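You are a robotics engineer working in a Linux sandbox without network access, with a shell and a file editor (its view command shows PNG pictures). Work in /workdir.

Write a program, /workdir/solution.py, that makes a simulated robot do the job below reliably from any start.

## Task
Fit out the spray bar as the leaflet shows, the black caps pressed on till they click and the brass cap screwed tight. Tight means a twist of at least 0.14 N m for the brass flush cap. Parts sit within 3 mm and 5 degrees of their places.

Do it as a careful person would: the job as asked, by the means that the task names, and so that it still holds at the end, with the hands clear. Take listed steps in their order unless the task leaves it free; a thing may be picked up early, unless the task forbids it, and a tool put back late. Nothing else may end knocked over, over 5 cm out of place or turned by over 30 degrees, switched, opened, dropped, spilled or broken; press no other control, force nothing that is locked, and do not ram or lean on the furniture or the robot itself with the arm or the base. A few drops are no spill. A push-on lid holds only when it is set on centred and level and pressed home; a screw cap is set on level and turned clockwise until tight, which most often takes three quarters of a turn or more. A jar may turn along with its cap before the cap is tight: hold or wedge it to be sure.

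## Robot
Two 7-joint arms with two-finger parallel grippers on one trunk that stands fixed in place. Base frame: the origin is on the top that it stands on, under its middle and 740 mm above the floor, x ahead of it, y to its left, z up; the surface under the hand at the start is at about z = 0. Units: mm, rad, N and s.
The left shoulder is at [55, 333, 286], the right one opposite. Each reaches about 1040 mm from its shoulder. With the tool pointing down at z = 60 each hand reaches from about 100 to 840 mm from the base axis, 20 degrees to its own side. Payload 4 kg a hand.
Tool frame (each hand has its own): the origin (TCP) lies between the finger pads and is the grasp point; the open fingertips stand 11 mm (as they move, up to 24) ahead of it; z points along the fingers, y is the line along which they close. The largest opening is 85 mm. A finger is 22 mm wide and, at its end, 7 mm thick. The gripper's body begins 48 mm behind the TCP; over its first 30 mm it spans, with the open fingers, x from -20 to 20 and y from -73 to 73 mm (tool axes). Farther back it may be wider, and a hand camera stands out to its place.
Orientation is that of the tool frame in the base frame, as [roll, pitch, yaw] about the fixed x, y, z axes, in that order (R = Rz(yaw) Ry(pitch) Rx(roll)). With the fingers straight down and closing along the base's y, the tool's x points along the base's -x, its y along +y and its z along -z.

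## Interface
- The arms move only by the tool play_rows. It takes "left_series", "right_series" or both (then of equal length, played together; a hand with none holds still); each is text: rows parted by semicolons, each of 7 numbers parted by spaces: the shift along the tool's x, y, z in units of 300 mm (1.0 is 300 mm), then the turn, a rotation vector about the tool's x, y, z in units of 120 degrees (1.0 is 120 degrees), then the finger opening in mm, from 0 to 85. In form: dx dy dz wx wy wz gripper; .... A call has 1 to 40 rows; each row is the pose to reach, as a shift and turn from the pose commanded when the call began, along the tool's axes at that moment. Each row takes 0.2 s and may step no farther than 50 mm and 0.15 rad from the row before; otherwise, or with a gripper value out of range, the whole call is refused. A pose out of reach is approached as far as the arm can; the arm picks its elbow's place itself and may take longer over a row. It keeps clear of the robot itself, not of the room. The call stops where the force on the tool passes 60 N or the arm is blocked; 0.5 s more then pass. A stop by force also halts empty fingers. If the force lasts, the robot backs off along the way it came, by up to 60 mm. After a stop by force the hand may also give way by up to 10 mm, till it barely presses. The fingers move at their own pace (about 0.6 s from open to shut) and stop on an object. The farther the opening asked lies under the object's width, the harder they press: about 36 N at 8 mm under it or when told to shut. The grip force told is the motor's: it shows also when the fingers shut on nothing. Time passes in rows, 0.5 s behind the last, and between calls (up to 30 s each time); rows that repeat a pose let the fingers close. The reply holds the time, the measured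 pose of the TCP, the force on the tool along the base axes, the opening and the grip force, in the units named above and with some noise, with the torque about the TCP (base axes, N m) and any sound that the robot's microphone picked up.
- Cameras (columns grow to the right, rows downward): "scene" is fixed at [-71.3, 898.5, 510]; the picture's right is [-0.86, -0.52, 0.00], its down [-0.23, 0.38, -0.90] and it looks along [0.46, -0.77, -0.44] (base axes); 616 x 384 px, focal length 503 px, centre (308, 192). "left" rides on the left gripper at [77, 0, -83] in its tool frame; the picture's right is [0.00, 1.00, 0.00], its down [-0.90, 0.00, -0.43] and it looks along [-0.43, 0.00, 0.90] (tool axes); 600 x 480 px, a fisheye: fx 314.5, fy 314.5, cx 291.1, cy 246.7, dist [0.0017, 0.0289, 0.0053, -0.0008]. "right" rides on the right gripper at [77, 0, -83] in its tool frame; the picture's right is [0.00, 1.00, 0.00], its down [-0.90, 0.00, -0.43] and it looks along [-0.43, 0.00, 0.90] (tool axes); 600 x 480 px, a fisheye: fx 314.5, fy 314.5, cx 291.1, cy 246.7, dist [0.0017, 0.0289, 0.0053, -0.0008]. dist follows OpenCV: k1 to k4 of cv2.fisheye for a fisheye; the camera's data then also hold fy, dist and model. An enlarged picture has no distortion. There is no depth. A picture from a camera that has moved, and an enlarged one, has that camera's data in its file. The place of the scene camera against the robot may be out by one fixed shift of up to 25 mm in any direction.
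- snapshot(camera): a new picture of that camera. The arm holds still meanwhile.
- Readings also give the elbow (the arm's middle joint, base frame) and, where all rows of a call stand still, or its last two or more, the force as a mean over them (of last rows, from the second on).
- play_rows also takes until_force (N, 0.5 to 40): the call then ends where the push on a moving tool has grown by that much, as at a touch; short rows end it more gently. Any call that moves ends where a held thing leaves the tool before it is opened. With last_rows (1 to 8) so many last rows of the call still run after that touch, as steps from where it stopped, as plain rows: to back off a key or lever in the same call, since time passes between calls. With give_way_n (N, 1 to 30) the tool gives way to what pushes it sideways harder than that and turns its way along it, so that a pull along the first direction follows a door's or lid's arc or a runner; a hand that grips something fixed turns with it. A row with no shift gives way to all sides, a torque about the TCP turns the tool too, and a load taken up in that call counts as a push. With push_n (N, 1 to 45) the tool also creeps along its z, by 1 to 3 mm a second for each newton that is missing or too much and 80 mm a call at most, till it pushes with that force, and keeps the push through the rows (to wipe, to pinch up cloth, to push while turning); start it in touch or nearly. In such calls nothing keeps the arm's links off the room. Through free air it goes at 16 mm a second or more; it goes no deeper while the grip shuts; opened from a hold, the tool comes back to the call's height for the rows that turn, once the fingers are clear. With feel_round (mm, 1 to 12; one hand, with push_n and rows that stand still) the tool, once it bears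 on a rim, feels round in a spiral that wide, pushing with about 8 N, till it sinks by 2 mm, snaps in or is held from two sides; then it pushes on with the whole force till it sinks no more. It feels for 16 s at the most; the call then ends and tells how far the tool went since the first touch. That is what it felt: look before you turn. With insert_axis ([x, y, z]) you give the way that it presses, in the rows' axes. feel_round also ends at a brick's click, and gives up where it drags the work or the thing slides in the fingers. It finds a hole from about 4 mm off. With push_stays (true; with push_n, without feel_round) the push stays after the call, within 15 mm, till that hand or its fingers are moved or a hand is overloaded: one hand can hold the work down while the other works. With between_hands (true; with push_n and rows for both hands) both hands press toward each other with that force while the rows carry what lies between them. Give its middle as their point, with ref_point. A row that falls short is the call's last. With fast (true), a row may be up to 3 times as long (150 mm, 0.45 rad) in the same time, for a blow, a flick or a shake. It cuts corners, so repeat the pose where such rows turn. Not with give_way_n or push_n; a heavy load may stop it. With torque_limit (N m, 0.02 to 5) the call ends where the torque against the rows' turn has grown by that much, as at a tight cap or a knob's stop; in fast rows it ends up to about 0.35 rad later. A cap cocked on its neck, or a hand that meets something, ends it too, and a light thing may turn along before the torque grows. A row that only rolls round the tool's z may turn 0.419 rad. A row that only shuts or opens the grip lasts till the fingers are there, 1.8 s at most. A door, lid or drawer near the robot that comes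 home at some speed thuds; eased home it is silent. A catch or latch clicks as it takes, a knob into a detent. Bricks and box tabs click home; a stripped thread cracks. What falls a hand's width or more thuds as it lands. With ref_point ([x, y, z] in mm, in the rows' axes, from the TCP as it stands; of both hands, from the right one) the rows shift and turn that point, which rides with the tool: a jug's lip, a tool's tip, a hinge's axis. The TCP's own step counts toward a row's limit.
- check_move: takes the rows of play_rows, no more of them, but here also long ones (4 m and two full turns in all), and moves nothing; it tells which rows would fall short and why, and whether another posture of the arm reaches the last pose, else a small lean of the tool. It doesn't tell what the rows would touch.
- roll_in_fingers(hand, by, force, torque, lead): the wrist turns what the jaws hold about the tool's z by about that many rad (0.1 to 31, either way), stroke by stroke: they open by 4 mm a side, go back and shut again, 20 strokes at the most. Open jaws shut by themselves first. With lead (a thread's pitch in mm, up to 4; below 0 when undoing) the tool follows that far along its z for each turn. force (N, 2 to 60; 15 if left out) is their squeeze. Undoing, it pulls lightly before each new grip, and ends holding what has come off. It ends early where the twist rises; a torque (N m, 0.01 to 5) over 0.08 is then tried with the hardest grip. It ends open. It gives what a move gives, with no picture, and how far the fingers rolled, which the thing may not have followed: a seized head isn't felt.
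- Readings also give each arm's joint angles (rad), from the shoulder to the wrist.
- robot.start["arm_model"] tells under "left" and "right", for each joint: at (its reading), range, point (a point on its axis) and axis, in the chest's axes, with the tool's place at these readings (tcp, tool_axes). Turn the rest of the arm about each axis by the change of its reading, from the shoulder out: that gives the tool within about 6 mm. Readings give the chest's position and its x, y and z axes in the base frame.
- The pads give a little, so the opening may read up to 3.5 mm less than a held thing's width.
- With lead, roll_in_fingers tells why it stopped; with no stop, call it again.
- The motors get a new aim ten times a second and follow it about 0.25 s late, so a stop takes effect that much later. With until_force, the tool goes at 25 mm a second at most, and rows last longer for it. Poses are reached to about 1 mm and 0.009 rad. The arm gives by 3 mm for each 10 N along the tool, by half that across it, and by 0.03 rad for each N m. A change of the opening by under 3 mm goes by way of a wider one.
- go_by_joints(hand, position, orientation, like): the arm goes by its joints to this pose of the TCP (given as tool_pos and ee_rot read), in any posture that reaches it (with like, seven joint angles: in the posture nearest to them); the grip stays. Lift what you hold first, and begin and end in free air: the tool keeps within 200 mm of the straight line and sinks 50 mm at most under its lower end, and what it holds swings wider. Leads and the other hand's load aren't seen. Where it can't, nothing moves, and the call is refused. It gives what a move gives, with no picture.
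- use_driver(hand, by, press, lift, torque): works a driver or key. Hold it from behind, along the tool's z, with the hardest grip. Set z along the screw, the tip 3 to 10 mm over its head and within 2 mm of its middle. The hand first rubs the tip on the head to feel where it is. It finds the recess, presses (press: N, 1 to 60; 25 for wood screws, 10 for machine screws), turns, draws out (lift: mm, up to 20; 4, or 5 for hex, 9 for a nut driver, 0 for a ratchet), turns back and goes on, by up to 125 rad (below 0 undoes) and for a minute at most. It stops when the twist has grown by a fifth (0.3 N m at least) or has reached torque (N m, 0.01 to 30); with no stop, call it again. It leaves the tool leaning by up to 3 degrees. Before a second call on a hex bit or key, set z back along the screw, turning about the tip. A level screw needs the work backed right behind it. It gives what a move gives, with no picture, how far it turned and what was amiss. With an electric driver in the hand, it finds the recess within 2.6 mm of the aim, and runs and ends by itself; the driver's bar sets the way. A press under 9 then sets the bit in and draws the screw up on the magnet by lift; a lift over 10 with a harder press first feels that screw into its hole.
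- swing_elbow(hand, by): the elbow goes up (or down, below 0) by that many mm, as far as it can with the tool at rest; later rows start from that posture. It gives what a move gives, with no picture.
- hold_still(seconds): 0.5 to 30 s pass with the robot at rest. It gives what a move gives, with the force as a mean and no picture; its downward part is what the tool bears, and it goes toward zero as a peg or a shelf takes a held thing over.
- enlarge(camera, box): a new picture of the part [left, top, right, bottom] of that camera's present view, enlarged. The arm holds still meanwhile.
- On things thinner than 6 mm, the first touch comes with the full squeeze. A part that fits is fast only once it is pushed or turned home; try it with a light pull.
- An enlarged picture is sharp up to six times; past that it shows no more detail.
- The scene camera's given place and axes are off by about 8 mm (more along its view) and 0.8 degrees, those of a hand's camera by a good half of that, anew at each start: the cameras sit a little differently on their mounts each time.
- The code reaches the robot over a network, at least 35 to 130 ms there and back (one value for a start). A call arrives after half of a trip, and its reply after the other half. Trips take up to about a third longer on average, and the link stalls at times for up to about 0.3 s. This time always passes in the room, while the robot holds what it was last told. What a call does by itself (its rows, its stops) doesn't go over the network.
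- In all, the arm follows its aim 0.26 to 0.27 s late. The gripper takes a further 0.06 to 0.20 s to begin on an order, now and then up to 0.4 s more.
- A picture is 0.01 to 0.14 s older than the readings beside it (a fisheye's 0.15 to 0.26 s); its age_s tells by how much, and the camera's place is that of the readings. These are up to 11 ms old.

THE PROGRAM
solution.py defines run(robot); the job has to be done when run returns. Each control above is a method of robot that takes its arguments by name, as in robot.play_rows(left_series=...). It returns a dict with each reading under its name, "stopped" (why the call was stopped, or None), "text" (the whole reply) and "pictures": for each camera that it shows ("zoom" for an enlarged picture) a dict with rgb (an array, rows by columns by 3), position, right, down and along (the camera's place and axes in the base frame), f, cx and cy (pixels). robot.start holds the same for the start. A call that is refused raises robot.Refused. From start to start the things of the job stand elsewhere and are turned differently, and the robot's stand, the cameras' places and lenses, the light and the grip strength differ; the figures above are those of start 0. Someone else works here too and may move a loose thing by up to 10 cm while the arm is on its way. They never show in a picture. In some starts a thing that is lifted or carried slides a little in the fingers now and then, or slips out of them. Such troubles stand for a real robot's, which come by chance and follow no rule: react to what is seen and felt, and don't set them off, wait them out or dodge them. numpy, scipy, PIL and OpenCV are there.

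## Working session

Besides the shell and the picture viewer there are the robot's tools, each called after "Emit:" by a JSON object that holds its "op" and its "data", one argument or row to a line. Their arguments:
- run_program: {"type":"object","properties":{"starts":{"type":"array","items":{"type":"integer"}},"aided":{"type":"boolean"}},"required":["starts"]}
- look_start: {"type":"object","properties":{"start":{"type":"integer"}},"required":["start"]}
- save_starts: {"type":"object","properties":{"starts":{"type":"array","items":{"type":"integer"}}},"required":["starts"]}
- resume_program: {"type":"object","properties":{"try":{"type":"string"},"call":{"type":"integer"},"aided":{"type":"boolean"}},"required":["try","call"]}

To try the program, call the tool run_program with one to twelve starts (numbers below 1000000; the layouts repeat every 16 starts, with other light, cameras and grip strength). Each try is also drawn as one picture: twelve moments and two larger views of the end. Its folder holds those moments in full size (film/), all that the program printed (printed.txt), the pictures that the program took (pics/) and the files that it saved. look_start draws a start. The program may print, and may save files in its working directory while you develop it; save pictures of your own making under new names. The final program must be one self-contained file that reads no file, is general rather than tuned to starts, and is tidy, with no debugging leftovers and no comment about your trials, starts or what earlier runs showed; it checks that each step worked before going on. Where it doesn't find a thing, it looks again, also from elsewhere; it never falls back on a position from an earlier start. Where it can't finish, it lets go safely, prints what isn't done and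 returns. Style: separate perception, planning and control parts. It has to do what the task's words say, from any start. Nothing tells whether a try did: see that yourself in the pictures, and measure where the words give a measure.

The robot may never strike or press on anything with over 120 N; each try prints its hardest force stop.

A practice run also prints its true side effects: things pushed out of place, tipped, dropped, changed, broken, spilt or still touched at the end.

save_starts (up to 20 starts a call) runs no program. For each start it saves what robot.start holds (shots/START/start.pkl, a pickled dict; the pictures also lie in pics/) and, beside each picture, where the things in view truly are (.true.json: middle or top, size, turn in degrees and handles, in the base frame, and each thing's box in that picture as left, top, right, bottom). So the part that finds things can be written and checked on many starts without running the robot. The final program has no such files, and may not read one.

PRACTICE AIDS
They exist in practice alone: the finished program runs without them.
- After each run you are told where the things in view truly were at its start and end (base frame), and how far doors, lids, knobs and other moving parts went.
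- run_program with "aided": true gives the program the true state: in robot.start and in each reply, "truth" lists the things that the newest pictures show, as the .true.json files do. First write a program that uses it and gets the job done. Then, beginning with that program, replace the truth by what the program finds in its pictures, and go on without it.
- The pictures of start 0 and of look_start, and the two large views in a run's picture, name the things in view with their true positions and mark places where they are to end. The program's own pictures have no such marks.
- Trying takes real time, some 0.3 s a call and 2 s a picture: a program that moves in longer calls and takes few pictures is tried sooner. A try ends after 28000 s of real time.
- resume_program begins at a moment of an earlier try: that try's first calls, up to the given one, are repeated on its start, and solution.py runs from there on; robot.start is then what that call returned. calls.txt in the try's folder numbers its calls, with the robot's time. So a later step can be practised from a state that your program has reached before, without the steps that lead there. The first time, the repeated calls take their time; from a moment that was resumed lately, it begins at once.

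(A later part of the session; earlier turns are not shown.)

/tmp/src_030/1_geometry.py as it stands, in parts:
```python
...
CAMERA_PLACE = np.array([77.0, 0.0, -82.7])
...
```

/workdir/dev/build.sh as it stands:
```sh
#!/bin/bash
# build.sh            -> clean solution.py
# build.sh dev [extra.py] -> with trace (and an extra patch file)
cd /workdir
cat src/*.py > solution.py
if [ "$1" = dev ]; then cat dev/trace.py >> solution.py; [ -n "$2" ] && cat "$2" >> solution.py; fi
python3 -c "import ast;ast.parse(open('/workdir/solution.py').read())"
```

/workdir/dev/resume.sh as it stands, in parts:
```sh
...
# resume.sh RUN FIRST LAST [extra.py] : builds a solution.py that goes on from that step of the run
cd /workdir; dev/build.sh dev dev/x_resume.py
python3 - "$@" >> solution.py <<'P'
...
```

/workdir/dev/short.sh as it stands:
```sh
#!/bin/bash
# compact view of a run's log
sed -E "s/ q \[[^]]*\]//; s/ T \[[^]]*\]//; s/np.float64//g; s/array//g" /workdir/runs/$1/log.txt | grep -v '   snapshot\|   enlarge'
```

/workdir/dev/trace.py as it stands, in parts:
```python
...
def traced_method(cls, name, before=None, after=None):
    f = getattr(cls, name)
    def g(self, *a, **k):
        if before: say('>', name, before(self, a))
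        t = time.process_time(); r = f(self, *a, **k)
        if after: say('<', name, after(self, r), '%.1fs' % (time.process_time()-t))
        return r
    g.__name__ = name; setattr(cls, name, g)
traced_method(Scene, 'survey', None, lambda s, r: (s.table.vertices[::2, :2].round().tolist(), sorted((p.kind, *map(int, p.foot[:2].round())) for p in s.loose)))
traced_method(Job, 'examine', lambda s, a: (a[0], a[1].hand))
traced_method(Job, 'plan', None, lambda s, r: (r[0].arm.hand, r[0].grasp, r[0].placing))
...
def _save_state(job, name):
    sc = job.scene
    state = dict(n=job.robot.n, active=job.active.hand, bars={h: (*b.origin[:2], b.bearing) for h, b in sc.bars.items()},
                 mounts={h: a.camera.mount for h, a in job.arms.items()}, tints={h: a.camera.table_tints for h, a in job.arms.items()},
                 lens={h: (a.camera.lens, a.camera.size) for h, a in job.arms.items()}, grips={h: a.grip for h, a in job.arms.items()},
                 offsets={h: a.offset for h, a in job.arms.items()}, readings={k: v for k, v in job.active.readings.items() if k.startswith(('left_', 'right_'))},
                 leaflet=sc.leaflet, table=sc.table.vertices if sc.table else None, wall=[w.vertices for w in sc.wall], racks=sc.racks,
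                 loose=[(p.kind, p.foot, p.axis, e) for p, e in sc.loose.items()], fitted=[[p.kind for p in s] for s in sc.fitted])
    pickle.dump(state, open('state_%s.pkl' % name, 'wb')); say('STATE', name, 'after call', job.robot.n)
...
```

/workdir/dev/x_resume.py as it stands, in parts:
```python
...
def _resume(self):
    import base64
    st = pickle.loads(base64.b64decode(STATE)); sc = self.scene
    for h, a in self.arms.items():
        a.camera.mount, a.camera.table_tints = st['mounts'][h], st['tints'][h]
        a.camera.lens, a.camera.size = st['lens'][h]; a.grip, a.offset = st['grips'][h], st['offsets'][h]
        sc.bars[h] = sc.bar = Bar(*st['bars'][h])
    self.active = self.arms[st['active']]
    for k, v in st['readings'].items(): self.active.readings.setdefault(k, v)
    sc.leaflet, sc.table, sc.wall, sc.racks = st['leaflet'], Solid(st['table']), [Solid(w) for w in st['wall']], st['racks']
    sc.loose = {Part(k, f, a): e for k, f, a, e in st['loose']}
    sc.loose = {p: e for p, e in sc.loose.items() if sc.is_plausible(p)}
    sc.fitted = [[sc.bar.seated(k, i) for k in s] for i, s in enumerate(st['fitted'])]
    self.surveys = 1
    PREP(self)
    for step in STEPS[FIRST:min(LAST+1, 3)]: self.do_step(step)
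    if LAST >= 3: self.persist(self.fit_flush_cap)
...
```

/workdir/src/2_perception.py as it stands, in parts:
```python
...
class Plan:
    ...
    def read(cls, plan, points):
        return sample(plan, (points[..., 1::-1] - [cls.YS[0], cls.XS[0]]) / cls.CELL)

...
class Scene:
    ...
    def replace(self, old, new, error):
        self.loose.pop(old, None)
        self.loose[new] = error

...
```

View /workdir/view/m1.png

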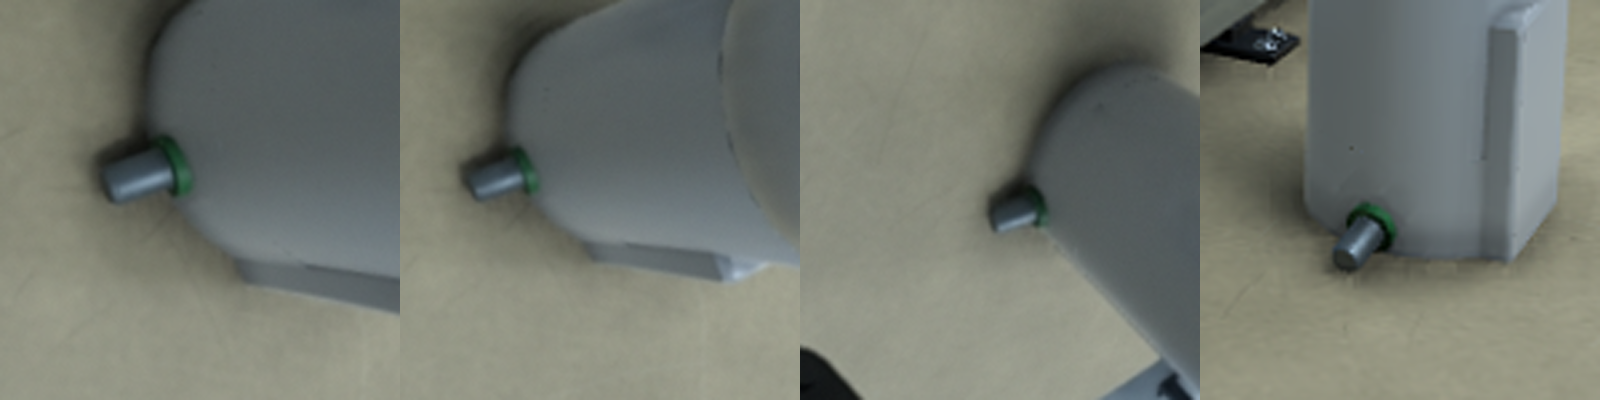

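```bash
cd /workdir; python3 - <<'EOF'
s=open('dev/trace.py').read()
s=s.replace("mounts={h: a.camera.mount for h, a in job.arms.items()},","mounts={h: a.camera.mount for h, a in job.arms.items()}, places={h: a.camera.place for h, a in job.arms.items()},")
s=s.replace("traced_method(Job, 'examine'","traced_method(Camera, 'learn_place', None, lambda s, r: s.place - CAMERA_PLACE)\ntraced_method(Job, 'examine'")
open('dev/trace.py','w').write(s)
s=open('dev/x_resume.py').read()
s=s.replace("        a.camera.lens, a.camera.size =","        a.camera.place = st.get('places', {}).get(h, CAMERA_PLACE)\n        a.camera.lens, a.camera.size =")
open('dev/x_resume.py','w').write(s)
EOF
dev/build.sh dev; df -h /workdir | tail -1; du -sh runs
```

```text
/dev/vda        252G  7.0G   75G   9% /
5.3G	runs
```

Emit:
{"op": "run_program", "data": {
  "starts": [1002,1012,1013,1014,1015,1016,1017,1018,1019,1020,1021,1022]
}}

```text
start 1002: the program ran to its end; ended at 1202 s after 673 calls; force stops 1, the hardest at 60 N; side effects: none; picture: runs/032_start1002/film.png
truly, at the start (base frame, mm): nozzle strainer middle [162.0, 282.0, 15.0], turned 124.0 degrees; red nozzle tip middle [217.0, -153.0, 13.0], turned -109.0 degrees; nozzle strainer middle [375.0, 108.0, 15.0], turned -99.0 degrees; blue nozzle tip middle [383.0, 46.0, 13.0], turned 152.0 degrees; nozzle strainer middle [94.0, 513.0, 15.0], turned -77.0 degrees; yellow nozzle tip middle [204.0, -110.0, 13.0], turned 149.0 degrees; nozzle strainer middle [354.0, 540.0, 8.0], turned -72.0 degrees; blue nozzle tip middle [384.0, -271.0, 13.0], turned 157.0 degrees; nozzle strainer middle [314.0, 285.0, 15.0], turned 128.0 degrees; red nozzle tip middle [308.0, 12.0, 13.0], turned -31.0 degrees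; quick cap middle [342.0, 234.0, 13.0], turned -146.0 degrees; quick cap middle [226.0, 397.0, 13.0], turned 116.0 degrees; quick cap middle [484.0, 531.0, 13.0], turned 88.0 degrees; quick cap middle [311.0, 173.0, 13.0], turned -10.0 degrees; quick cap middle [178.0, 89.0, 13.0], turned 169.0 degrees; brass flush cap middle [132.0, -132.0, 11.0], turned -44.0 degrees
truly, at the end (base frame, mm): red nozzle tip middle [215.0, 246.0, 79.0], turned 92.0 degrees; blue nozzle tip middle [214.0, 107.0, 79.0], turned -172.0 degrees; nozzle strainer middle [215.0, 246.0, 59.0], turned 167.0 degrees; yellow nozzle tip middle [215.0, 153.0, 79.0], turned -179.0 degrees; blue nozzle tip middle [215.0, 200.0, 79.0], turned -93.0 degrees; red nozzle tip middle [215.0, 62.0, 79.0], turned -21.0 degrees; quick cap middle [215.0, 61.0, 67.0], turned -146.0 degrees; quick cap middle [215.0, 199.0, 67.0], turned 25.0 degrees; quick cap middle [215.0, 153.0, 67.0], turned 87.0 degrees; quick cap middle [215.0, 107.0, 67.0], turned -11.0 degrees; quick cap middle [178.0, 89.0, 13.0], turned 169.0 degrees; brass flush cap middle [132.0, -132.0, 11.0], turned -44.0 degrees; strainer holder middle [317.0, 459.0, 12.0], turned -84.0 degrees
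Trying again: a blue tip is no longer where it was
Trying again: no way to take a black cap
Trying again: no way to take a black cap
Trying again: what looked like a black cap is none
Trying again: no way to take a black cap
Trying again: no way to take a black cap
Trying again: no way to take a black cap
Trying again: no way to take a black cap
Trying again: the black cap slipped out of the fingers
Trying again: the black cap is not under the hand
Trying again: no way to take a black cap
Trying again: no way to take a black cap
Trying again: the black cap could not be located
Trying again: what looked like a black cap is none
Trying again: the black cap is not under the hand
Trying again: no way to take a black cap
Trying again: the black cap could not be located
Trying again: no way to take a black cap
Trying again: the black cap could not be located
Trying again: what looked like a black cap is none
Trying again: no way to take a black cap
Trying again: no way to take a black cap
Trying again: no way to take a black cap
Trying again: the black cap could not be located
Trying again: no way to take a black cap
Stopping: too many attempts failed.
Not done: black cap on port 5, brass cap on port 6, tightening the brass cap.
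sim 1202 s, real 1868 s, cpu 488 s, calls 673

start 1012: the program ran to its end; ended at 680 s after 511 calls; force stops 0; side effects: none; picture: runs/032_start1012/film.png
truly, at the start (base frame, mm): nozzle strainer middle [309.0, 405.0, 15.0], turned -131.0 degrees; red nozzle tip middle [263.0, -217.0, 13.0], turned 54.0 degrees; nozzle strainer middle [136.0, 264.0, 15.0], turned 5.0 degrees; blue nozzle tip middle [524.0, -310.0, 13.0], turned 50.0 degrees; nozzle strainer middle [355.0, 7.0, 15.0], turned 78.0 degrees; yellow nozzle tip middle [414.0, 143.0, 13.0], turned -162.0 degrees; nozzle strainer middle [152.0, 180.0, 15.0], turned -15.0 degrees; blue nozzle tip middle [218.0, -240.0, 13.0], turned 32.0 degrees; nozzle strainer middle [312.0, 323.0, 15.0], turned 104.0 degrees; red nozzle tip middle [427.0, 27.0, 13.0], turned -23.0 degrees; quick cap middle [281.0, 238.0, 13.0], turned -12.0 degrees; quick cap middle [382.0, 549.0, 13.0], turned 154.0 degrees; quick cap middle [364.0, 126.0, 13.0], turned -109.0 degrees; quick cap middle [146.0, 27.0, 13.0], turned 2.0 degrees; quick cap middle [318.0, -361.0, 13.0], turned 86.0 degrees; brass flush cap middle [281.0, -287.0, 11.0], turned -17.0 degrees
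truly, at the end (base frame, mm): red nozzle tip middle [265.0, 145.0, 79.0], turned -101.0 degrees; blue nozzle tip middle [265.0, 100.0, 79.0], turned 51.0 degrees; yellow nozzle tip middle [265.0, 53.0, 79.0], turned -147.0 degrees; blue nozzle tip middle [265.0, 7.0, 79.0], turned 122.0 degrees; red nozzle tip middle [265.0, -39.0, 79.0], turned -23.0 degrees; quick cap middle [265.0, 99.0, 67.0], turned 47.0 degrees; quick cap middle [265.0, 53.0, 67.0], turned 154.0 degrees; quick cap middle [265.0, 145.0, 67.0], turned -109.0 degrees; quick cap middle [265.0, 7.0, 67.0], turned 47.0 degrees; quick cap middle [265.0, -39.0, 67.0], turned 132.0 degrees; brass flush cap middle [265.0, -85.0, 65.0], turned 43.0 degrees; strainer holder middle [385.0, 330.0, 12.0], turned -90.0 degrees; nozzle holder middle [385.0, -270.0, 8.0], turned -90.0 degrees
The spray bar is fitted out; the brass cap took a twist of 0.26 N m.
sim 680 s, real 1061 s, cpu 111 s, calls 511

start 1013: the program ran to its end; ended at 654 s after 500 calls; force stops 0; side effects: none; picture: runs/032_start1013/film.png
truly, at the start (base frame, mm): nozzle strainer middle [264.0, 434.0, 15.0], turned -156.0 degrees; red nozzle tip middle [402.0, 106.0, 13.0], turned -118.0 degrees; nozzle strainer middle [197.0, 102.0, 15.0], turned 26.0 degrees; blue nozzle tip middle [115.0, -65.0, 13.0], turned -154.0 degrees; nozzle strainer middle [323.0, 390.0, 15.0], turned -68.0 degrees; yellow nozzle tip middle [556.0, -273.0, 13.0], turned 139.0 degrees; nozzle strainer middle [445.0, 537.0, 15.0], turned -21.0 degrees; blue nozzle tip middle [280.0, -343.0, 13.0], turned -160.0 degrees; nozzle strainer middle [527.0, 326.0, 15.0], turned 124.0 degrees; red nozzle tip middle [531.0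, -228.0, 13.0], turned 76.0 degrees; quick cap middle [388.0, 53.0, 13.0], turned -46.0 degrees; quick cap middle [219.0, 38.0, 13.0], turned -134.0 degrees; quick cap middle [233.0, 187.0, 13.0], turned -82.0 degrees; quick cap middle [223.0, -302.0, 13.0], turned -155.0 degrees; quick cap middle [405.0, -10.0, 13.0], turned -59.0 degrees; brass flush cap middle [492.0, -446.0, 11.0], turned -6.0 degrees
truly, at the end (base frame, mm): red nozzle tip middle [315.0, 145.0, 79.0], turned -119.0 degrees; blue nozzle tip middle [315.0, 7.0, 79.0], turned 176.0 degrees; nozzle strainer middle [315.0, 145.0, 59.0], turned -67.0 degrees; yellow nozzle tip middle [315.0, 53.0, 79.0], turned 79.0 degrees; blue nozzle tip middle [314.0, 99.0, 79.0], turned 121.0 degrees; red nozzle tip middle [315.0, -39.0, 79.0], turned 102.0 degrees; quick cap middle [315.0, 53.0, 67.0], turned 44.0 degrees; quick cap middle [315.0, 7.0, 67.0], turned -135.0 degrees; quick cap middle [315.0, 145.0, 67.0], turned -97.0 degrees; quick cap middle [315.0, 99.0, 67.0], turned 104.0 degrees; quick cap middle [315.0, -39.0, 67.0], turned -89.0 degrees; brass flush cap middle [315.0, -85.0, 65.0], turned -3.0 degrees; strainer holder middle [435.0, 330.0, 12.0], turned -90.0 degrees; nozzle holder middle [435.0, -270.0, 8.0], turned -90.0 degrees
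The spray bar is fitted out; the brass cap took a twist of 0.25 N m.
sim 654 s, real 1068 s, cpu 109 s, calls 500

start 1014: the program ran to its end; ended at 765 s after 554 calls; force stops 0; side effects: none; picture: runs/032_start1014/film.png
truly, at the start (base frame, mm): nozzle strainer middle [242.0, 246.0, 15.0], turned -35.0 degrees; red nozzle tip middle [493.0, -119.0, 9.0], turned 129.0 degrees; nozzle strainer middle [354.0, 111.0, 21.0], turned -51.0 degrees; blue nozzle tip middle [301.0, -302.0, 13.0], turned -57.0 degrees; nozzle strainer middle [234.0, 373.0, 15.0], turned 154.0 degrees; yellow nozzle tip middle [340.0, -144.0, 13.0], turned 54.0 degrees; nozzle strainer middle [144.0, 30.0, 15.0], turned -68.0 degrees; blue nozzle tip middle [404.0, -15.0, 13.0], turned -34.0 degrees; nozzle strainer middle [236.0, 101.0, 15.0], turned -61.0 degrees; red nozzle tip middle [108.0, -97.0, 13.0], turned 54.0 degrees; quick cap middle [500.0, 474.0, 13.0], turned -54.0 degrees; quick cap middle [116.0, 195.0, 13.0], turned 134.0 degrees; quick cap middle [431.0, 138.0, 13.0], turned 76.0 degrees; quick cap middle [264.0, -176.0, 13.0], turned 60.0 degrees; quick cap middle [276.0, 10.0, 13.0], turned 36.0 degrees; brass flush cap middle [421.0, 79.0, 11.0], turned -124.0 degrees
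truly, at the end (base frame, mm): red nozzle tip middle [315.0, 145.0, 79.0], turned -47.0 degrees; blue nozzle tip middle [315.0, 99.0, 79.0], turned -27.0 degrees; yellow nozzle tip middle [315.0, 54.0, 79.0], turned 55.0 degrees; blue nozzle tip middle [315.0, 7.0, 79.0], turned -34.0 degrees; red nozzle tip middle [315.0, -39.0, 79.0], turned 64.0 degrees; quick cap middle [315.0, 53.0, 67.0], turned -41.0 degrees; quick cap middle [315.0, 99.0, 67.0], turned 149.0 degrees; quick cap middle [315.0, 145.0, 67.0], turned 76.0 degrees; quick cap middle [315.0, -39.0, 67.0], turned 67.0 degrees; quick cap middle [315.0, 7.0, 67.0], turned -54.0 degrees; brass flush cap middle [315.0, -85.0, 65.0], turned -120.0 degrees; strainer holder middle [435.0, 330.0, 12.0], turned -90.0 degrees; nozzle holder middle [474.0, -242.0, 8.0], turned -71.0 degrees
Trying again: the strainer is not under the hand
The spray bar is fitted out; the brass cap took a twist of 0.23 N m.
sim 765 s, real 1248 s, cpu 129 s, calls 554

start 1015: the program ran to its end; ended at 785 s after 569 calls; force stops 0; side effects: none; picture: runs/032_start1015/film.png
truly, at the start (base frame, mm): nozzle strainer middle [451.0, 618.0, 15.0], turned 18.0 degrees; red nozzle tip middle [317.0, -397.0, 13.0], turned -179.0 degrees; nozzle strainer middle [260.0, 421.0, 15.0], turned 150.0 degrees; blue nozzle tip middle [251.0, -309.0, 13.0], turned -111.0 degrees; nozzle strainer middle [188.0, 258.0, 15.0], turned 6.0 degrees; yellow nozzle tip middle [369.0, 90.0, 13.0], turned 158.0 degrees; nozzle strainer middle [95.0, 227.0, 15.0], turned -120.0 degrees; blue nozzle tip middle [131.0, 181.0, 13.0], turned -69.0 degrees; nozzle strainer middle [371.0, 357.0, 9.0], turned 47.0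 degrees; red nozzle tip middle [53.0, -79.0, 13.0], turned 9.0 degrees; quick cap middle [362.0, 159.0, 13.0], turned 56.0 degrees; quick cap middle [301.0, 108.0, 13.0], turned 168.0 degrees; quick cap middle [315.0, 325.0, 13.0], turned -111.0 degrees; quick cap middle [192.0, 167.0, 13.0], turned -39.0 degrees; quick cap middle [280.0, -104.0, 13.0], turned -146.0 degrees; brass flush cap middle [570.0, -154.0, 11.0], turned 152.0 degrees
truly, at the end (base frame, mm): red nozzle tip middle [265.0, 245.0, 79.0], turned -165.0 degrees; blue nozzle tip middle [265.0, 106.0, 79.0], turned 108.0 degrees; nozzle strainer middle [265.0, 245.0, 59.0], turned -73.0 degrees; yellow nozzle tip middle [265.0, 152.0, 79.0], turned 160.0 degrees; blue nozzle tip middle [265.0, 200.0, 79.0], turned -89.0 degrees; red nozzle tip middle [265.0, 60.0, 79.0], turned -23.0 degrees; quick cap middle [265.0, 199.0, 67.0], turned 55.0 degrees; quick cap middle [265.0, 61.0, 67.0], turned -103.0 degrees; quick cap middle [265.0, 245.0, 67.0], turned 102.0 degrees; quick cap middle [265.0, 153.0, 67.0], turned -113.0 degrees; quick cap middle [265.0, 107.0, 67.0], turned -145.0 degrees; brass flush cap middle [265.0, 15.0, 65.0], turned 152.0 degrees; strainer holder middle [411.0, 394.0, 12.0], turned -98.0 degrees
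Trying again: the strainer is not under the hand
The spray bar is fitted out; the brass cap took a twist of 0.25 N m.
sim 785 s, real 1219 s, cpu 126 s, calls 569

start 1016: the program ran to its end; ended at 744 s after 520 calls; force stops 0; side effects: none; picture: runs/032_start1016/film.png
truly, at the start (base frame, mm): nozzle strainer middle [557.0, 468.0, 15.0], turned 102.0 degrees; red nozzle tip middle [378.0, -419.0, 13.0], turned 29.0 degrees; nozzle strainer middle [551.0, 371.0, 15.0], turned -172.0 degrees; blue nozzle tip middle [345.0, -370.0, 13.0], turned 4.0 degrees; nozzle strainer middle [146.0, 330.0, 15.0], turned -116.0 degrees; yellow nozzle tip middle [266.0, 94.0, 13.0], turned 152.0 degrees; nozzle strainer middle [425.0, -21.0, 15.0], turned -153.0 degrees; blue nozzle tip middle [273.0, -230.0, 13.0], turned 130.0 degrees; nozzle strainer middle [430.0, 73.0, 15.0], turned 79.0 degrees; red nozzle tip middle [603.0, -145.0, 13.0], turned -82.0 degrees; quick cap middle [192.0, 89.0, 13.0], turned -60.0 degrees; quick cap middle [127.0, 273.0, 13.0], turned -106.0 degrees; quick cap middle [238.0, 187.0, 13.0], turned 91.0 degrees; quick cap middle [357.0, -72.0, 13.0], turned 153.0 degrees; quick cap middle [169.0, -228.0, 13.0], turned -57.0 degrees; brass flush cap middle [184.0, 27.0, 11.0], turned 157.0 degrees
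truly, at the end (base frame, mm): nozzle strainer middle [315.0, 149.0, 59.0], turned 105.0 degrees; red nozzle tip middle [315.0, 195.0, 79.0], turned -151.0 degrees; blue nozzle tip middle [315.0, 150.0, 79.0], turned 7.0 degrees; yellow nozzle tip middle [315.0, 103.0, 79.0], turned 61.0 degrees; blue nozzle tip middle [315.0, 57.0, 79.0], turned 155.0 degrees; red nozzle tip middle [315.0, 12.0, 79.0], turned -97.0 degrees; quick cap middle [315.0, 103.0, 67.0], turned -60.0 degrees; quick cap middle [315.0, 149.0, 67.0], turned -135.0 degrees; quick cap middle [315.0, 195.0, 67.0], turned 166.0 degrees; quick cap middle [315.0, 11.0, 67.0], turned 77.0 degrees; quick cap middle [315.0, 57.0, 67.0], turned -48.0 degrees; brass flush cap middle [315.0, -35.0, 65.0], turned 137.0 degrees; strainer holder middle [435.0, 380.0, 12.0], turned -90.0 degrees; nozzle holder middle [435.0, -220.0, 8.0], turned -90.0 degrees
The spray bar is fitted out; the brass cap took a twist of 0.25 N m.
sim 744 s, real 1174 s, cpu 117 s, calls 520

start 1017: the program ran to its end; ended at 677 s after 490 calls; force stops 0; side effects: none; picture: runs/032_start1017/film.png
truly, at the start (base frame, mm): nozzle strainer middle [319.0, 287.0, 15.0], turned -158.0 degrees; red nozzle tip middle [490.0, -134.0, 13.0], turned -153.0 degrees; nozzle strainer middle [521.0, 284.0, 15.0], turned -60.0 degrees; blue nozzle tip middle [456.0, 28.0, 13.0], turned -119.0 degrees; nozzle strainer middle [209.0, 181.0, 15.0], turned -8.0 degrees; yellow nozzle tip middle [101.0, -175.0, 13.0], turned -103.0 degrees; nozzle strainer middle [253.0, 36.0, 15.0], turned 45.0 degrees; blue nozzle tip middle [545.0, -241.0, 13.0], turned 124.0 degrees; nozzle strainer middle [397.0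, 37.0, 15.0], turned 164.0 degrees; red nozzle tip middle [300.0, -400.0, 13.0], turned 126.0 degrees; quick cap middle [172.0, 320.0, 13.0], turned 144.0 degrees; quick cap middle [177.0, -25.0, 13.0], turned 141.0 degrees; quick cap middle [511.0, 487.0, 13.0], turned -54.0 degrees; quick cap middle [411.0, -22.0, 13.0], turned -61.0 degrees; quick cap middle [365.0, -209.0, 13.0], turned -145.0 degrees; brass flush cap middle [441.0, -93.0, 11.0], turned -4.0 degrees
truly, at the end (base frame, mm): red nozzle tip middle [315.0, -40.0, 79.0], turned 117.0 degrees; blue nozzle tip middle [314.0, 7.0, 79.0], turned -116.0 degrees; yellow nozzle tip middle [315.0, 53.0, 79.0], turned -88.0 degrees; blue nozzle tip middle [315.0, 100.0, 79.0], turned 109.0 degrees; red nozzle tip middle [315.0, 145.0, 79.0], turned 110.0 degrees; quick cap middle [315.0, 145.0, 67.0], turned 64.0 degrees; quick cap middle [315.0, 7.0, 67.0], turned 140.0 degrees; quick cap middle [315.0, 99.0, 67.0], turned -54.0 degrees; quick cap middle [315.0, -39.0, 67.0], turned -60.0 degrees; quick cap middle [315.0, 53.0, 67.0], turned 169.0 degrees; brass flush cap middle [315.0, -85.0, 65.0], turned 1.0 degrees; strainer holder middle [435.0, 330.0, 12.0], turned -90.0 degrees; nozzle holder middle [435.0, -270.0, 8.0], turned -90.0 degrees
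Trying again: the red tip is not under the hand
The spray bar is fitted out; the brass cap took a twist of 0.25 N m.
sim 676 s, real 1080 s, cpu 113 s, calls 490

start 1018: the program ran to its end; ended at 805 s after 577 calls; force stops 0; side effects: none; picture: runs/032_start1018/film.png
truly, at the start (base frame, mm): nozzle strainer middle [162.0, 282.0, 15.0], turned 124.0 degrees; red nozzle tip middle [217.0, -153.0, 13.0], turned -109.0 degrees; nozzle strainer middle [375.0, 108.0, 15.0], turned -99.0 degrees; blue nozzle tip middle [383.0, 46.0, 13.0], turned 152.0 degrees; nozzle strainer middle [94.0, 513.0, 15.0], turned -77.0 degrees; yellow nozzle tip middle [204.0, -110.0, 13.0], turned 149.0 degrees; nozzle strainer middle [354.0, 540.0, 8.0], turned -72.0 degrees; blue nozzle tip middle [384.0, -271.0, 13.0], turned 157.0 degrees; nozzle strainer middle [314.0, 285.0, 15.0], turned 128.0 degrees; red nozzle tip middle [308.0, 12.0, 13.0], turned -31.0 degrees; quick cap middle [342.0, 234.0, 13.0], turned -146.0 degrees; quick cap middle [226.0, 397.0, 13.0], turned 116.0 degrees; quick cap middle [484.0, 531.0, 13.0], turned 88.0 degrees; quick cap middle [311.0, 173.0, 13.0], turned -10.0 degrees; quick cap middle [178.0, 89.0, 13.0], turned 169.0 degrees; brass flush cap middle [132.0, -132.0, 11.0], turned -44.0 degrees
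truly, at the end (base frame, mm): red nozzle tip middle [215.0, 245.0, 79.0], turned 91.0 degrees; blue nozzle tip middle [216.0, 107.0, 79.0], turned -163.0 degrees; yellow nozzle tip middle [215.0, 154.0, 79.0], turned 148.0 degrees; blue nozzle tip middle [215.0, 200.0, 79.0], turned -99.0 degrees; red nozzle tip middle [215.0, 61.0, 79.0], turned -17.0 degrees; quick cap middle [215.0, 153.0, 67.0], turned -145.0 degrees; quick cap middle [215.0, 199.0, 67.0], turned 26.0 degrees; quick cap middle [215.0, 245.0, 67.0], turned 98.0 degrees; quick cap middle [215.0, 107.0, 67.0], turned -11.0 degrees; quick cap middle [215.0, 61.0, 67.0], turned 76.0 degrees; brass flush cap middle [215.0, 15.0, 65.0], turned -27.0 degrees; strainer holder middle [317.0, 459.0, 12.0], turned -84.0 degrees
Trying again: the strainer is not under the hand
Trying again: the black cap slipped out of the fingers
Trying again: the brass cap slipped out of the fingers
The spray bar is fitted out; the brass cap took a twist of 0.25 N m.
sim 805 s, real 1238 s, cpu 129 s, calls 577

start 1019: the program ran to its end; ended at 748 s after 551 calls; force stops 0; side effects: none; picture: runs/032_start1019/film.png
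truly, at the start (base frame, mm): nozzle strainer middle [298.0, 340.0, 15.0], turned 4.0 degrees; red nozzle tip middle [301.0, -301.0, 9.0], turned -126.0 degrees; nozzle strainer middle [318.0, 147.0, 15.0], turned 128.0 degrees; blue nozzle tip middle [240.0, -445.0, 13.0], turned -95.0 degrees; nozzle strainer middle [472.0, 446.0, 15.0], turned 36.0 degrees; yellow nozzle tip middle [500.0, -172.0, 13.0], turned -107.0 degrees; nozzle strainer middle [375.0, 166.0, 15.0], turned -149.0 degrees; blue nozzle tip middle [295.0, 42.0, 13.0], turned 133.0 degrees; nozzle strainer middle [390.0, 89.0, 15.0], turned 176.0 degrees; red nozzle tip middle [236.0, -216.0, 13.0], turned -4.0 degrees; quick cap middle [366.0, -9.0, 13.0], turned -170.0 degrees; quick cap middle [317.0, 285.0, 13.0], turned -13.0 degrees; quick cap middle [338.0, 540.0, 13.0], turned -98.0 degrees; quick cap middle [496.0, -285.0, 13.0], turned -85.0 degrees; quick cap middle [235.0, -160.0, 13.0], turned -30.0 degrees; brass flush cap middle [241.0, -326.0, 11.0], turned -150.0 degrees
truly, at the end (base frame, mm): red nozzle tip middle [265.0, 145.0, 79.0], turned -18.0 degrees; blue nozzle tip middle [265.0, 99.0, 79.0], turned -155.0 degrees; yellow nozzle tip middle [265.0, 52.0, 79.0], turned -107.0 degrees; blue nozzle tip middle [265.0, 7.0, 79.0], turned -138.0 degrees; red nozzle tip middle [265.0, -39.0, 79.0], turned 81.0 degrees; quick cap middle [265.0, 7.0, 67.0], turned -79.0 degrees; quick cap middle [265.0, 145.0, 67.0], turned -45.0 degrees; quick cap middle [265.0, 99.0, 67.0], turned -98.0 degrees; quick cap middle [265.0, 53.0, 67.0], turned -85.0 degrees; quick cap middle [265.0, -39.0, 67.0], turned -45.0 degrees; brass flush cap middle [265.0, -85.0, 65.0], turned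 -85.0 degrees; strainer holder middle [385.0, 330.0, 12.0], turned -90.0 degrees; nozzle holder middle [354.0, -251.0, 8.0], turned -83.0 degrees; leaflet middle [537.0, 153.0, 133.0], turned -91.0 degrees
Trying again: the strainer is not under the hand
The spray bar is fitted out; the brass cap took a twist of 0.27 N m.
sim 748 s, real 1237 s, cpu 136 s, calls 551

start 1020: the program ran to its end; ended at 716 s after 530 calls; force stops 0; side effects: none; picture: runs/032_start1020/film.png
truly, at the start (base frame, mm): nozzle strainer middle [84.0, -67.0, 15.0], turned -97.0 degrees; red nozzle tip middle [519.0, -354.0, 13.0], turned -165.0 degrees; nozzle strainer middle [197.0, -145.0, 15.0], turned 49.0 degrees; blue nozzle tip middle [274.0, -388.0, 13.0], turned -146.0 degrees; nozzle strainer middle [270.0, -241.0, 15.0], turned 112.0 degrees; yellow nozzle tip middle [422.0, -149.0, 13.0], turned -118.0 degrees; nozzle strainer middle [358.0, -216.0, 15.0], turned -77.0 degrees; blue nozzle tip middle [595.0, -523.0, 13.0], turned -59.0 degrees; nozzle strainer middle [190.0, -36.0, 15.0], turned 109.0 degrees; red nozzle tip middle [718.0, -248.0, 13.0], turned -121.0 degrees; quick cap middle [329.0, -7.0, 13.0], turned -114.0 degrees; quick cap middle [452.0, -208.0, 13.0], turned -151.0 degrees; quick cap middle [401.0, -493.0, 13.0], turned -55.0 degrees; quick cap middle [293.0, -323.0, 13.0], turned 3.0 degrees; brass flush cap middle [301.0, -424.0, 11.0], turned -70.0 degrees; leaflet middle [524.0, 5.0, 133.0], turned -44.0 degrees
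truly, at the end (base frame, mm): nozzle strainer middle [258.0, -167.0, 59.0], turned -60.0 degrees; red nozzle tip middle [356.0, -264.0, 79.0], turned -164.0 degrees; blue nozzle tip middle [324.0, -232.0, 79.0], turned -171.0 degrees; yellow nozzle tip middle [291.0, -199.0, 79.0], turned -72.0 degrees; blue nozzle tip middle [258.0, -167.0, 79.0], turned -58.0 degrees; red nozzle tip middle [226.0, -134.0, 79.0], turned 178.0 degrees; quick cap middle [259.0, -167.0, 67.0], turned -24.0 degrees; quick cap middle [226.0, -134.0, 67.0], turned 11.0 degrees; quick cap middle [324.0, -232.0, 67.0], turned -150.0 degrees; quick cap middle [291.0, -199.0, 67.0], turned -57.0 degrees; quick cap middle [356.0, -264.0, 67.0], turned -59.0 degrees; brass flush cap middle [389.0, -297.0, 65.0], turned -24.0 degrees; leaflet middle [524.0, 5.0, 133.0], turned -44.0 degrees; strainer holder middle [180.0, 81.0, 12.0], turned -45.0 degrees
Trying again: the right hand did not get there: out of reach
The spray bar is fitted out; the brass cap took a twist of 0.25 N m.
sim 716 s, real 1138 s, cpu 123 s, calls 530

start 1021: the program ran to its end; ended at 814 s after 598 calls; force stops 0; side effects: none; picture: runs/032_start1021/film.png
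truly, at the start (base frame, mm): nozzle strainer middle [179.0, 142.0, 15.0], turned -168.0 degrees; red nozzle tip middle [185.0, -87.0, 13.0], turned 160.0 degrees; nozzle strainer middle [371.0, 428.0, 15.0], turned -175.0 degrees; blue nozzle tip middle [349.0, -265.0, 13.0], turned -91.0 degrees; nozzle strainer middle [560.0, 177.0, 15.0], turned -76.0 degrees; yellow nozzle tip middle [415.0, -139.0, 13.0], turned -104.0 degrees; nozzle strainer middle [235.0, 30.0, 15.0], turned 180.0 degrees; blue nozzle tip middle [311.0, -425.0, 13.0], turned 26.0 degrees; nozzle strainer middle [346.0, 370.0, 15.0], turned 105.0 degrees; red nozzle tip middle [254.0, -214.0, 13.0], turned -131.0 degrees; quick cap middle [211.0, 382.0, 13.0], turned -76.0 degrees; quick cap middle [477.0, 56.0, 13.0], turned 22.0 degrees; quick cap middle [368.0, 203.0, 13.0], turned 71.0 degrees; quick cap middle [341.0, 135.0, 13.0], turned -110.0 degrees; quick cap middle [215.0, -16.0, 13.0], turned 12.0 degrees; brass flush cap middle [438.0, -50.0, 11.0], turned -48.0 degrees
truly, at the end (base frame, mm): red nozzle tip middle [315.0, -89.0, 79.0], turned 159.0 degrees; blue nozzle tip middle [315.0, -43.0, 79.0], turned -84.0 degrees; quick cap middle [315.0, -43.0, 67.0], turned -12.0 degrees; quick cap middle [315.0, -89.0, 67.0], turned -147.0 degrees; quick cap middle [315.0, 49.0, 67.0], turned 133.0 degrees; quick cap middle [315.0, 95.0, 67.0], turned -35.0 degrees; quick cap middle [315.0, 3.0, 67.0], turned 12.0 degrees; brass flush cap middle [315.0, -135.0, 65.0], turned -63.0 degrees; nozzle holder middle [435.0, -320.0, 8.0], turned -90.0 degrees; strainer holder middle [435.0, 280.0, 12.0], turned -90.0 degrees
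Trying again: the black cap slipped out of the fingers
Trying again: the black cap could not be located
Trying again: the black cap is not under the hand
The spray bar is fitted out; the brass cap took a twist of 0.27 N m.
sim 814 s, real 1299 s, cpu 147 s, calls 598

start 1022: the program ran to its end; ended at 709 s after 517 calls; force stops 0; side effects: none; picture: runs/032_start1022/film.png
truly, at the start (base frame, mm): nozzle strainer middle [243.0, 223.0, 15.0], turned -94.0 degrees; red nozzle tip middle [216.0, -278.0, 13.0], turned 171.0 degrees; nozzle strainer middle [248.0, 105.0, 15.0], turned -43.0 degrees; blue nozzle tip middle [140.0, -305.0, 13.0], turned -153.0 degrees; nozzle strainer middle [133.0, 133.0, 15.0], turned 173.0 degrees; yellow nozzle tip middle [127.0, -450.0, 13.0], turned 34.0 degrees; nozzle strainer middle [268.0, 262.0, 15.0], turned -4.0 degrees; blue nozzle tip middle [187.0, -410.0, 13.0], turned 156.0 degrees; nozzle strainer middle [288.0, -58.0, 15.0], turned 29.0 degrees; red nozzle tip middle [257.0, -249.0, 13.0], turned 174.0 degrees; quick cap middle [151.0, -52.0, 13.0], turned -5.0 degrees; quick cap middle [508.0, 352.0, 13.0], turned 175.0 degrees; quick cap middle [348.0, 27.0, 13.0], turned -128.0 degrees; quick cap middle [130.0, -170.0, 13.0], turned -48.0 degrees; quick cap middle [479.0, -297.0, 13.0], turned 61.0 degrees; brass flush cap middle [201.0, -232.0, 11.0], turned -88.0 degrees
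truly, at the end (base frame, mm): red nozzle tip middle [215.0, -90.0, 79.0], turned -131.0 degrees; quick cap middle [215.0, -43.0, 67.0], turned 100.0 degrees; quick cap middle [215.0, 95.0, 67.0], turned -165.0 degrees; quick cap middle [215.0, 49.0, 67.0], turned -131.0 degrees; quick cap middle [215.0, -89.0, 67.0], turned -46.0 degrees; brass flush cap middle [215.0, -135.0, 65.0], turned -49.0 degrees; nozzle holder middle [335.0, -320.0, 8.0], turned -90.0 degrees; strainer holder middle [335.0, 280.0, 12.0], turned -90.0 degrees
The spray bar is fitted out; the brass cap took a twist of 0.27 N m.
sim 709 s, real 1141 s, cpu 114 s, calls 517
```

```bash
cd /workdir; grep -h "learn_place" runs/032_*/log.txt | tr '\n' ' ' | sed 's/< learn_place//g; s/0.0s//g'; echo; dev/short.sh 032_start1002 | awk '/STATE 2/{f=1} f' | grep -v "fit_on_port\|fit_held\|gauge\|LETGO\|^> seat" | grep -n "examine\|locate\|plan\|!!\|search\|survey\|stopped.*force on the tool passed\|check" | cut -c1-230 | head -90
```

```text
 [-0.19 -0.04  0.38]   [-1.61 -0.07  2.88]   [-0.11  0.06  0.29]   [-0.11  0.03 -0.37]   [-0.17  0.09  0.44]   [-0.5   0.1   0.36]   [-0.08  0.04  0.2 ]   [ 0.13 -0.01 -0.27]   [-0.09  0.07  0.57]   [-0.12 -0.03 -0.28]   [-0.22  0.13  0.48]   [-0.11  0.03 -0.27]   [-0.26  0.08  0.36]   [-0.11  0.09 -0.28]   [-0.19 -0.22  0.62]   [-0.21 -0.17 -0.3 ]   [-0.24  0.22  0.34]   [-0.18  0.17 -0.31]   [-0.12  0.19  0.41]   [-0.15 -0.   -0.28]   [-0.12  0.02  0.41]   [-0.27  0.13 -0.35]   [-0.14 -0.1   0.67]   [-0.18 -0.01 -0.28]  
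2:> examine (black cap[184.7  52.5   0. ][0. 0. 1.], 'right')
4:      locate Fit(part=black cap[174.1  56.7  15. ][ 1.    0.02 -0.  ], quality=0.6847330331802368) 0.7s
5:!! Trying again: no way to take a black cap
8:> examine (black cap[245.4  48.9   0. ][0. 0. 1.], 'right')
10:      locate Fit(part=black cap[255.4  56.7  15. ][-1.   -0.01 -0.  ], quality=0.648167610168457) 0.6s
11:!! Trying again: no way to take a black cap
14:> examine (black cap[227.9  14.6   0. ][0. 0. 1.], 'right')
16:      locate Fit(part=black cap[241.9  29.3   0. ][-0. -0.  1.], quality=0.05242349952459335) 0.4s
17:!! Trying again: what looked like a black cap is none
20:> examine (black cap[244.  208.3   0. ][0. 0. 1.], 'left')
23:      locate Fit(part=black cap[257.6 204.1  15. ][-1.    0.04  0.  ], quality=0.8739404082298279) 0.5s
24:!! Trying again: no way to take a black cap
27:> examine (black cap[184.8 210.9   0. ][0. 0. 1.], 'left')
29:      locate Fit(part=black cap[174.3 200.   15. ][ 1.   -0.01  0.  ], quality=0.6398207545280457) 0.4s
30:!! Trying again: no way to take a black cap
34:> examine (black cap[313.4 175.4   0. ][0. 0. 1.], 'left')
36:      locate Fit(part=black cap[310.6 172.7   0. ][-0.  0.  1.], quality=0.8523550033569336) 0.5s
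37:< plan ('left', Grasp(hand='left', pose=[310.6 172.7  30. ][90.  0.  0.], held=black cap[ 0.  0. 30.][ 0.  0. -1.], width=30, opening=44, way_out=([0., 0., 1.])), Placing(pose=[214.6 106.8  85.3][90.  0.  0.], port=1)) 0.5s
39:      locate Fit(part=black cap[310.4 172.6   0. ][-0.  0.  1.], quality=0.8282839059829712) 0.4s
51:> examine (black cap[343.2 231.8   0. ][0. 0. 1.], 'left')
53:      locate Fit(part=black cap[341.9 232.8   0. ][-0.  0.  1.], quality=0.855087161064148) 0.4s
54:< plan ('left', Grasp(hand='left', pose=[341.9 232.8  30. ][90.  0.  0.], held=black cap[ 0.  0. 30.][ 0.  0. -1.], width=30, opening=44, way_out=([0., 0., 1.])), Placing(pose=[214.5  60.8  85.3][90.  0.  0.], port=0)) 0.3s
56:      locate Fit(part=black cap[341.8 232.7   0. ][-0.  0.  1.], quality=0.8117164969444275) 0.7s
68:> examine (black cap[222.6 400.9   0. ][0. 0. 1.], 'left')
70:      locate Fit(part=black cap[226.  395.5  -0. ][-0.  0.  1.], quality=0.7351087927818298) 0.5s
71:< plan ('left', Grasp(hand='left', pose=[232.5 395.5  32.3][180. -20.   0.], held=black cap[ 5.   0.  32.6][-0.34  0.   -0.94], width=30, opening=44, way_out=([0., 0., 1.])), Placing(pose=[214.6 192.3  87.6][ 90. -20.   0.], po
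73:      locate Fit(part=black cap[227.  396.3  -0. ][0. 0. 1.], quality=0.906680703163147) 0.5s
85:> examine (black cap[487.1 530.4   0. ][0. 0. 1.], 'left')
87:      locate Fit(part=black cap[483.2 529.9   0. ][-0.  0.  1.], quality=0.8808774352073669) 0.6s
88:< plan ('left', Grasp(hand='left', pose=[483.2 529.9  30. ][90.  0.  0.], held=black cap[ 0.  0. 30.][ 0.  0. -1.], width=30, opening=44, way_out=([0., 0., 1.])), Placing(pose=[214.6 152.8  85.3][90.  0.  0.], port=2)) 0.1s
90:      locate Fit(part=black cap[483.4 529.7   0. ][-0.  0.  1.], quality=0.8823206424713135) 0.5s
102:> examine (black cap[174.3 200.   15. ][ 1.   -0.01  0.  ], 'left')
104:      locate Fit(part=black cap[174.4 199.   15. ][ 1.   -0.01 -0.  ], quality=0.6442899703979492) 0.4s
105:!! Trying again: no way to take a black cap
109:> examine (black cap[257.6 204.1  15. ][-1.    0.04  0.  ], 'left')
111:      locate Fit(part=black cap[255.  203.9  15. ][-1.   -0.01 -0.  ], quality=0.8909355998039246) 0.4s
112:!! Trying again: no way to take a black cap
115:> examine (black cap[255.4  56.7  15. ][-1.   -0.01 -0.  ], 'left')
117:      locate Fit(part=black cap[232.   46.5  15. ][ 1.   -0.01 -0.  ], quality=0.7350660562515259) 0.6s
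118:< plan ('left', Grasp(hand='left', pose=[257.4  46.2  28.9][-1. 30.  0.], held=black cap[15.1  0.  24.7][-0.87  0.   -0.5 ], width=30, opening=44, way_out=([0., 0., 1.])), Placing(pose=[218.2 258.2  80.7][255. -60.   0.], port
120:      locate Fit(part=black cap[232.5  49.8  15. ][ 1.  0. -0.], quality=0.6945091485977173) 0.4s
124:!! Trying again: the black cap slipped out of the fingers
128:> examine (black cap[185.5  46.9   0. ][0. 0. 1.], 'left')
130:      locate Fit(part=black cap[197.6  49.3  15. ][-1.    0.01 -0.  ], quality=0.5227856040000916) 0.6s
131:< plan ('left', Grasp(hand='left', pose=[178.1  49.5  34.4][179.  10.   0.], held=black cap[15.8  0.  22.5][-0.98  0.   -0.17], width=30, opening=44, way_out=([0., 0., 1.])), Placing(pose=[324.4  56.8  34.5][210.  10.   0.], p
134:      locate Fit(part=black cap[192.9  58.3  15. ][ 0. -1. -0.], quality=0.34735363721847534) 0.6s
135:!! Trying again: the black cap is not under the hand
139:> examine (black cap[174.4 199.   15. ][ 1.   -0.01 -0.  ], 'left')
141:      locate Fit(part=black cap[193.1 208.7  -0. ][-0. -0.  1.], quality=0.4125306308269501) 0.6s
142:!! Trying again: no way to take a black cap
145:> examine (black cap[255.  203.9  15. ][-1.   -0.01 -0.  ], 'left')
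147:      locate Fit(part=black cap[248.6 191.5  15. ][0. 1. 0.], quality=0.634008526802063) 0.6s
148:!! Trying again: no way to take a black cap
151:> examine (black cap[245.1  54.7   0. ][0. 0. 1.], 'left')
153:      locate Fit(part=black cap[258.4  48.7  15. ][-1.    0.01 -0.  ], quality=0.5670205354690552) 0.6s
154:< plan ('left', Grasp(hand='left', pose=[253.8  48.7  27.1][180. -30.   0.], held=black cap[10.1  0.   8.2][-0.87  0.    0.5 ], width=30, opening=44, way_out=([0., 0., 1.])), Placing(pose=[334.2  67.3  27.3][240. -30.   0.], p
156:      locate Fit(part=black cap[258.7  37.2  15. ][0.04 1.   0.  ], quality=0.5068711042404175) 0.7s
157:< plan ('left', Grasp(hand='left', pose=[264.9  47.6  27.5][158. -25.   0.], held=black cap[ 3.7 12.  12. ][-0.31 -0.94  0.14], width=(34.00857203321104), opening=(48.00857203321104), way_out=([0., 0., 1.])), Placing(pose=[332
159:      locate Fit(part=black cap[252.3  57.8  15. ][-0.06 -1.   -0.  ], quality=0.43321189284324646) 0.8s
160:< plan ('left', Grasp(hand='left', pose=[258.3  42.2  27.5][157. -25.   0.], held=black cap[ -5.4 -12.   16.3][ 0.31  0.94 -0.14], width=(34.00857056489145), opening=(48.00857056489145), way_out=([0., 0., 1.])), Placing(pose=[
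162:      locate Fit(part=black cap[255.8  31.9  15. ][0.05 1.   0.  ], quality=0.42907169461250305) 0.6s
163:!! Trying again: the black cap could not be located
167:> examine (black cap[197.6  49.3  15. ][-1.    0.01 -0.  ], 'left')
169:      locate Fit(part=black cap[202.8  55.3  -0. ][-0.  0.  1.], quality=0.1513662189245224) 0.6s
170:!! Trying again: what looked like a black cap is none
173:> search {4: 'black cap'}
185:< survey ([[-148.0, 781.0], [644.0, 777.0], [-153.0, -515.0], [639.0, -519.0]], [('black cap', 185, 205), ('black cap', 193, 209), ('black cap', 245, 49), ('black cap', 249, 192), ('brass cap', 132, -132), ('brass cap', 204, 4
186:> examine (black cap[244.7  48.9   0. ][0. 0. 1.], 'right')
188:      locate Fit(part=black cap[233.2  55.3  15. ][ 1.   -0.01 -0.  ], quality=0.658550500869751) 0.6s
189:< plan ('right', Grasp(hand='right', pose=[264.1  55.   26.7][179. -40.   0.], held=black cap[-16.1   0.   28.8][ 0.77  0.   -0.64], width=30, opening=44, way_out=([0., 0., 1.])), Placing(pose=[214.3 234.2  86.2][270.  50.   0
191:      locate Fit(part=black cap[274.1  59.3  15. ][ 0.19 -0.98  0.  ], quality=0.3066660761833191) 0.7s
192:!! Trying again: the black cap is not under the hand
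196:> examine (black cap[193.1 208.7  -0. ][-0. -0.  1.], 'left')
199:      locate Fit(part=black cap[174.8 200.1  15. ][ 1.   -0.03 -0.  ], quality=0.6746688485145569) 0.6s
200:!! Trying again: no way to take a black cap
204:> examine (black cap[248.6 191.5  15. ][0. 1. 0.], 'left')
206:      locate Fit(part=black cap[231.2 205.9  15. ][ 1. -0. -0.], quality=0.8897321224212646) 0.6s
208:< plan ('right', Grasp(hand='right', pose=[258.5 205.8  26.4][180. -40.   0.], held=black cap[-13.6   0.   26.3][ 0.77  0.   -0.64], width=30, opening=44, way_out=([0., 0., 1.])), Placing(pose=[214.3 234.5  82.6][270.  50.   0
210:      locate Fit(part=black cap[269.7 222.8  15. ][-0.04 -1.    0.  ], quality=0.4929537773132324) 0.6s
211:< plan ('right', Grasp(hand='right', pose=[275.5 206.3  27.2][148. -25.   0.], held=black cap[ -7.2 -11.   16.8][ 0.45  0.87 -0.21], width=(36.51666048969474), opening=(50.51666048969474), way_out=([0., 0., 1.])), Placing(pose
213:      locate Fit(part=black cap[253.1 216.4  15. ][-0.1  -0.99 -0.  ], quality=0.4257083237171173) 0.6s
214:< plan ('right', Grasp(hand='right', pose=[259.6 204.1  27.1][184. -38.   0.], held=black cap[  3.1 -12.7  13. ][-0.14  0.98  0.11], width=(30.467149020976265), opening=(44.467149020976265), way_out=([0., 0., 1.])), Placing(po
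216:      locate Fit(part=black cap[268.3 200.2  15. ][0.12 0.99 0.  ], quality=0.42310819029808044) 0.6s
217:!! Trying again: the black cap could not be located
221:> examine (black cap[186.3  52.7   0. ][0. 0. 1.], 'right')
223:      locate Fit(part=black cap[188.8  60.8   0. ][0. 0. 1.], quality=0.3696318566799164) 0.5s
224:< plan ('right', Grasp(hand='right', pose=[176.7  59.9  33. ][-176.   20.    0.], held=black cap[ 0.   0.  35.1][ 0.34  0.   -0.94], width=30, opening=44, way_out=([0., 0., 1.])), Placing(pose=[214.3 233.9  88.3][270.  20.   0
226:      locate Fit(part=black cap[192.3  39.   15. ][-0.03  1.    0.  ], quality=0.3703203797340393) 0.5s
227:!! Trying again: no way to take a black cap
231:> examine (black cap[233.2  55.3  15. ][ 1.   -0.01 -0.  ], 'right')
```

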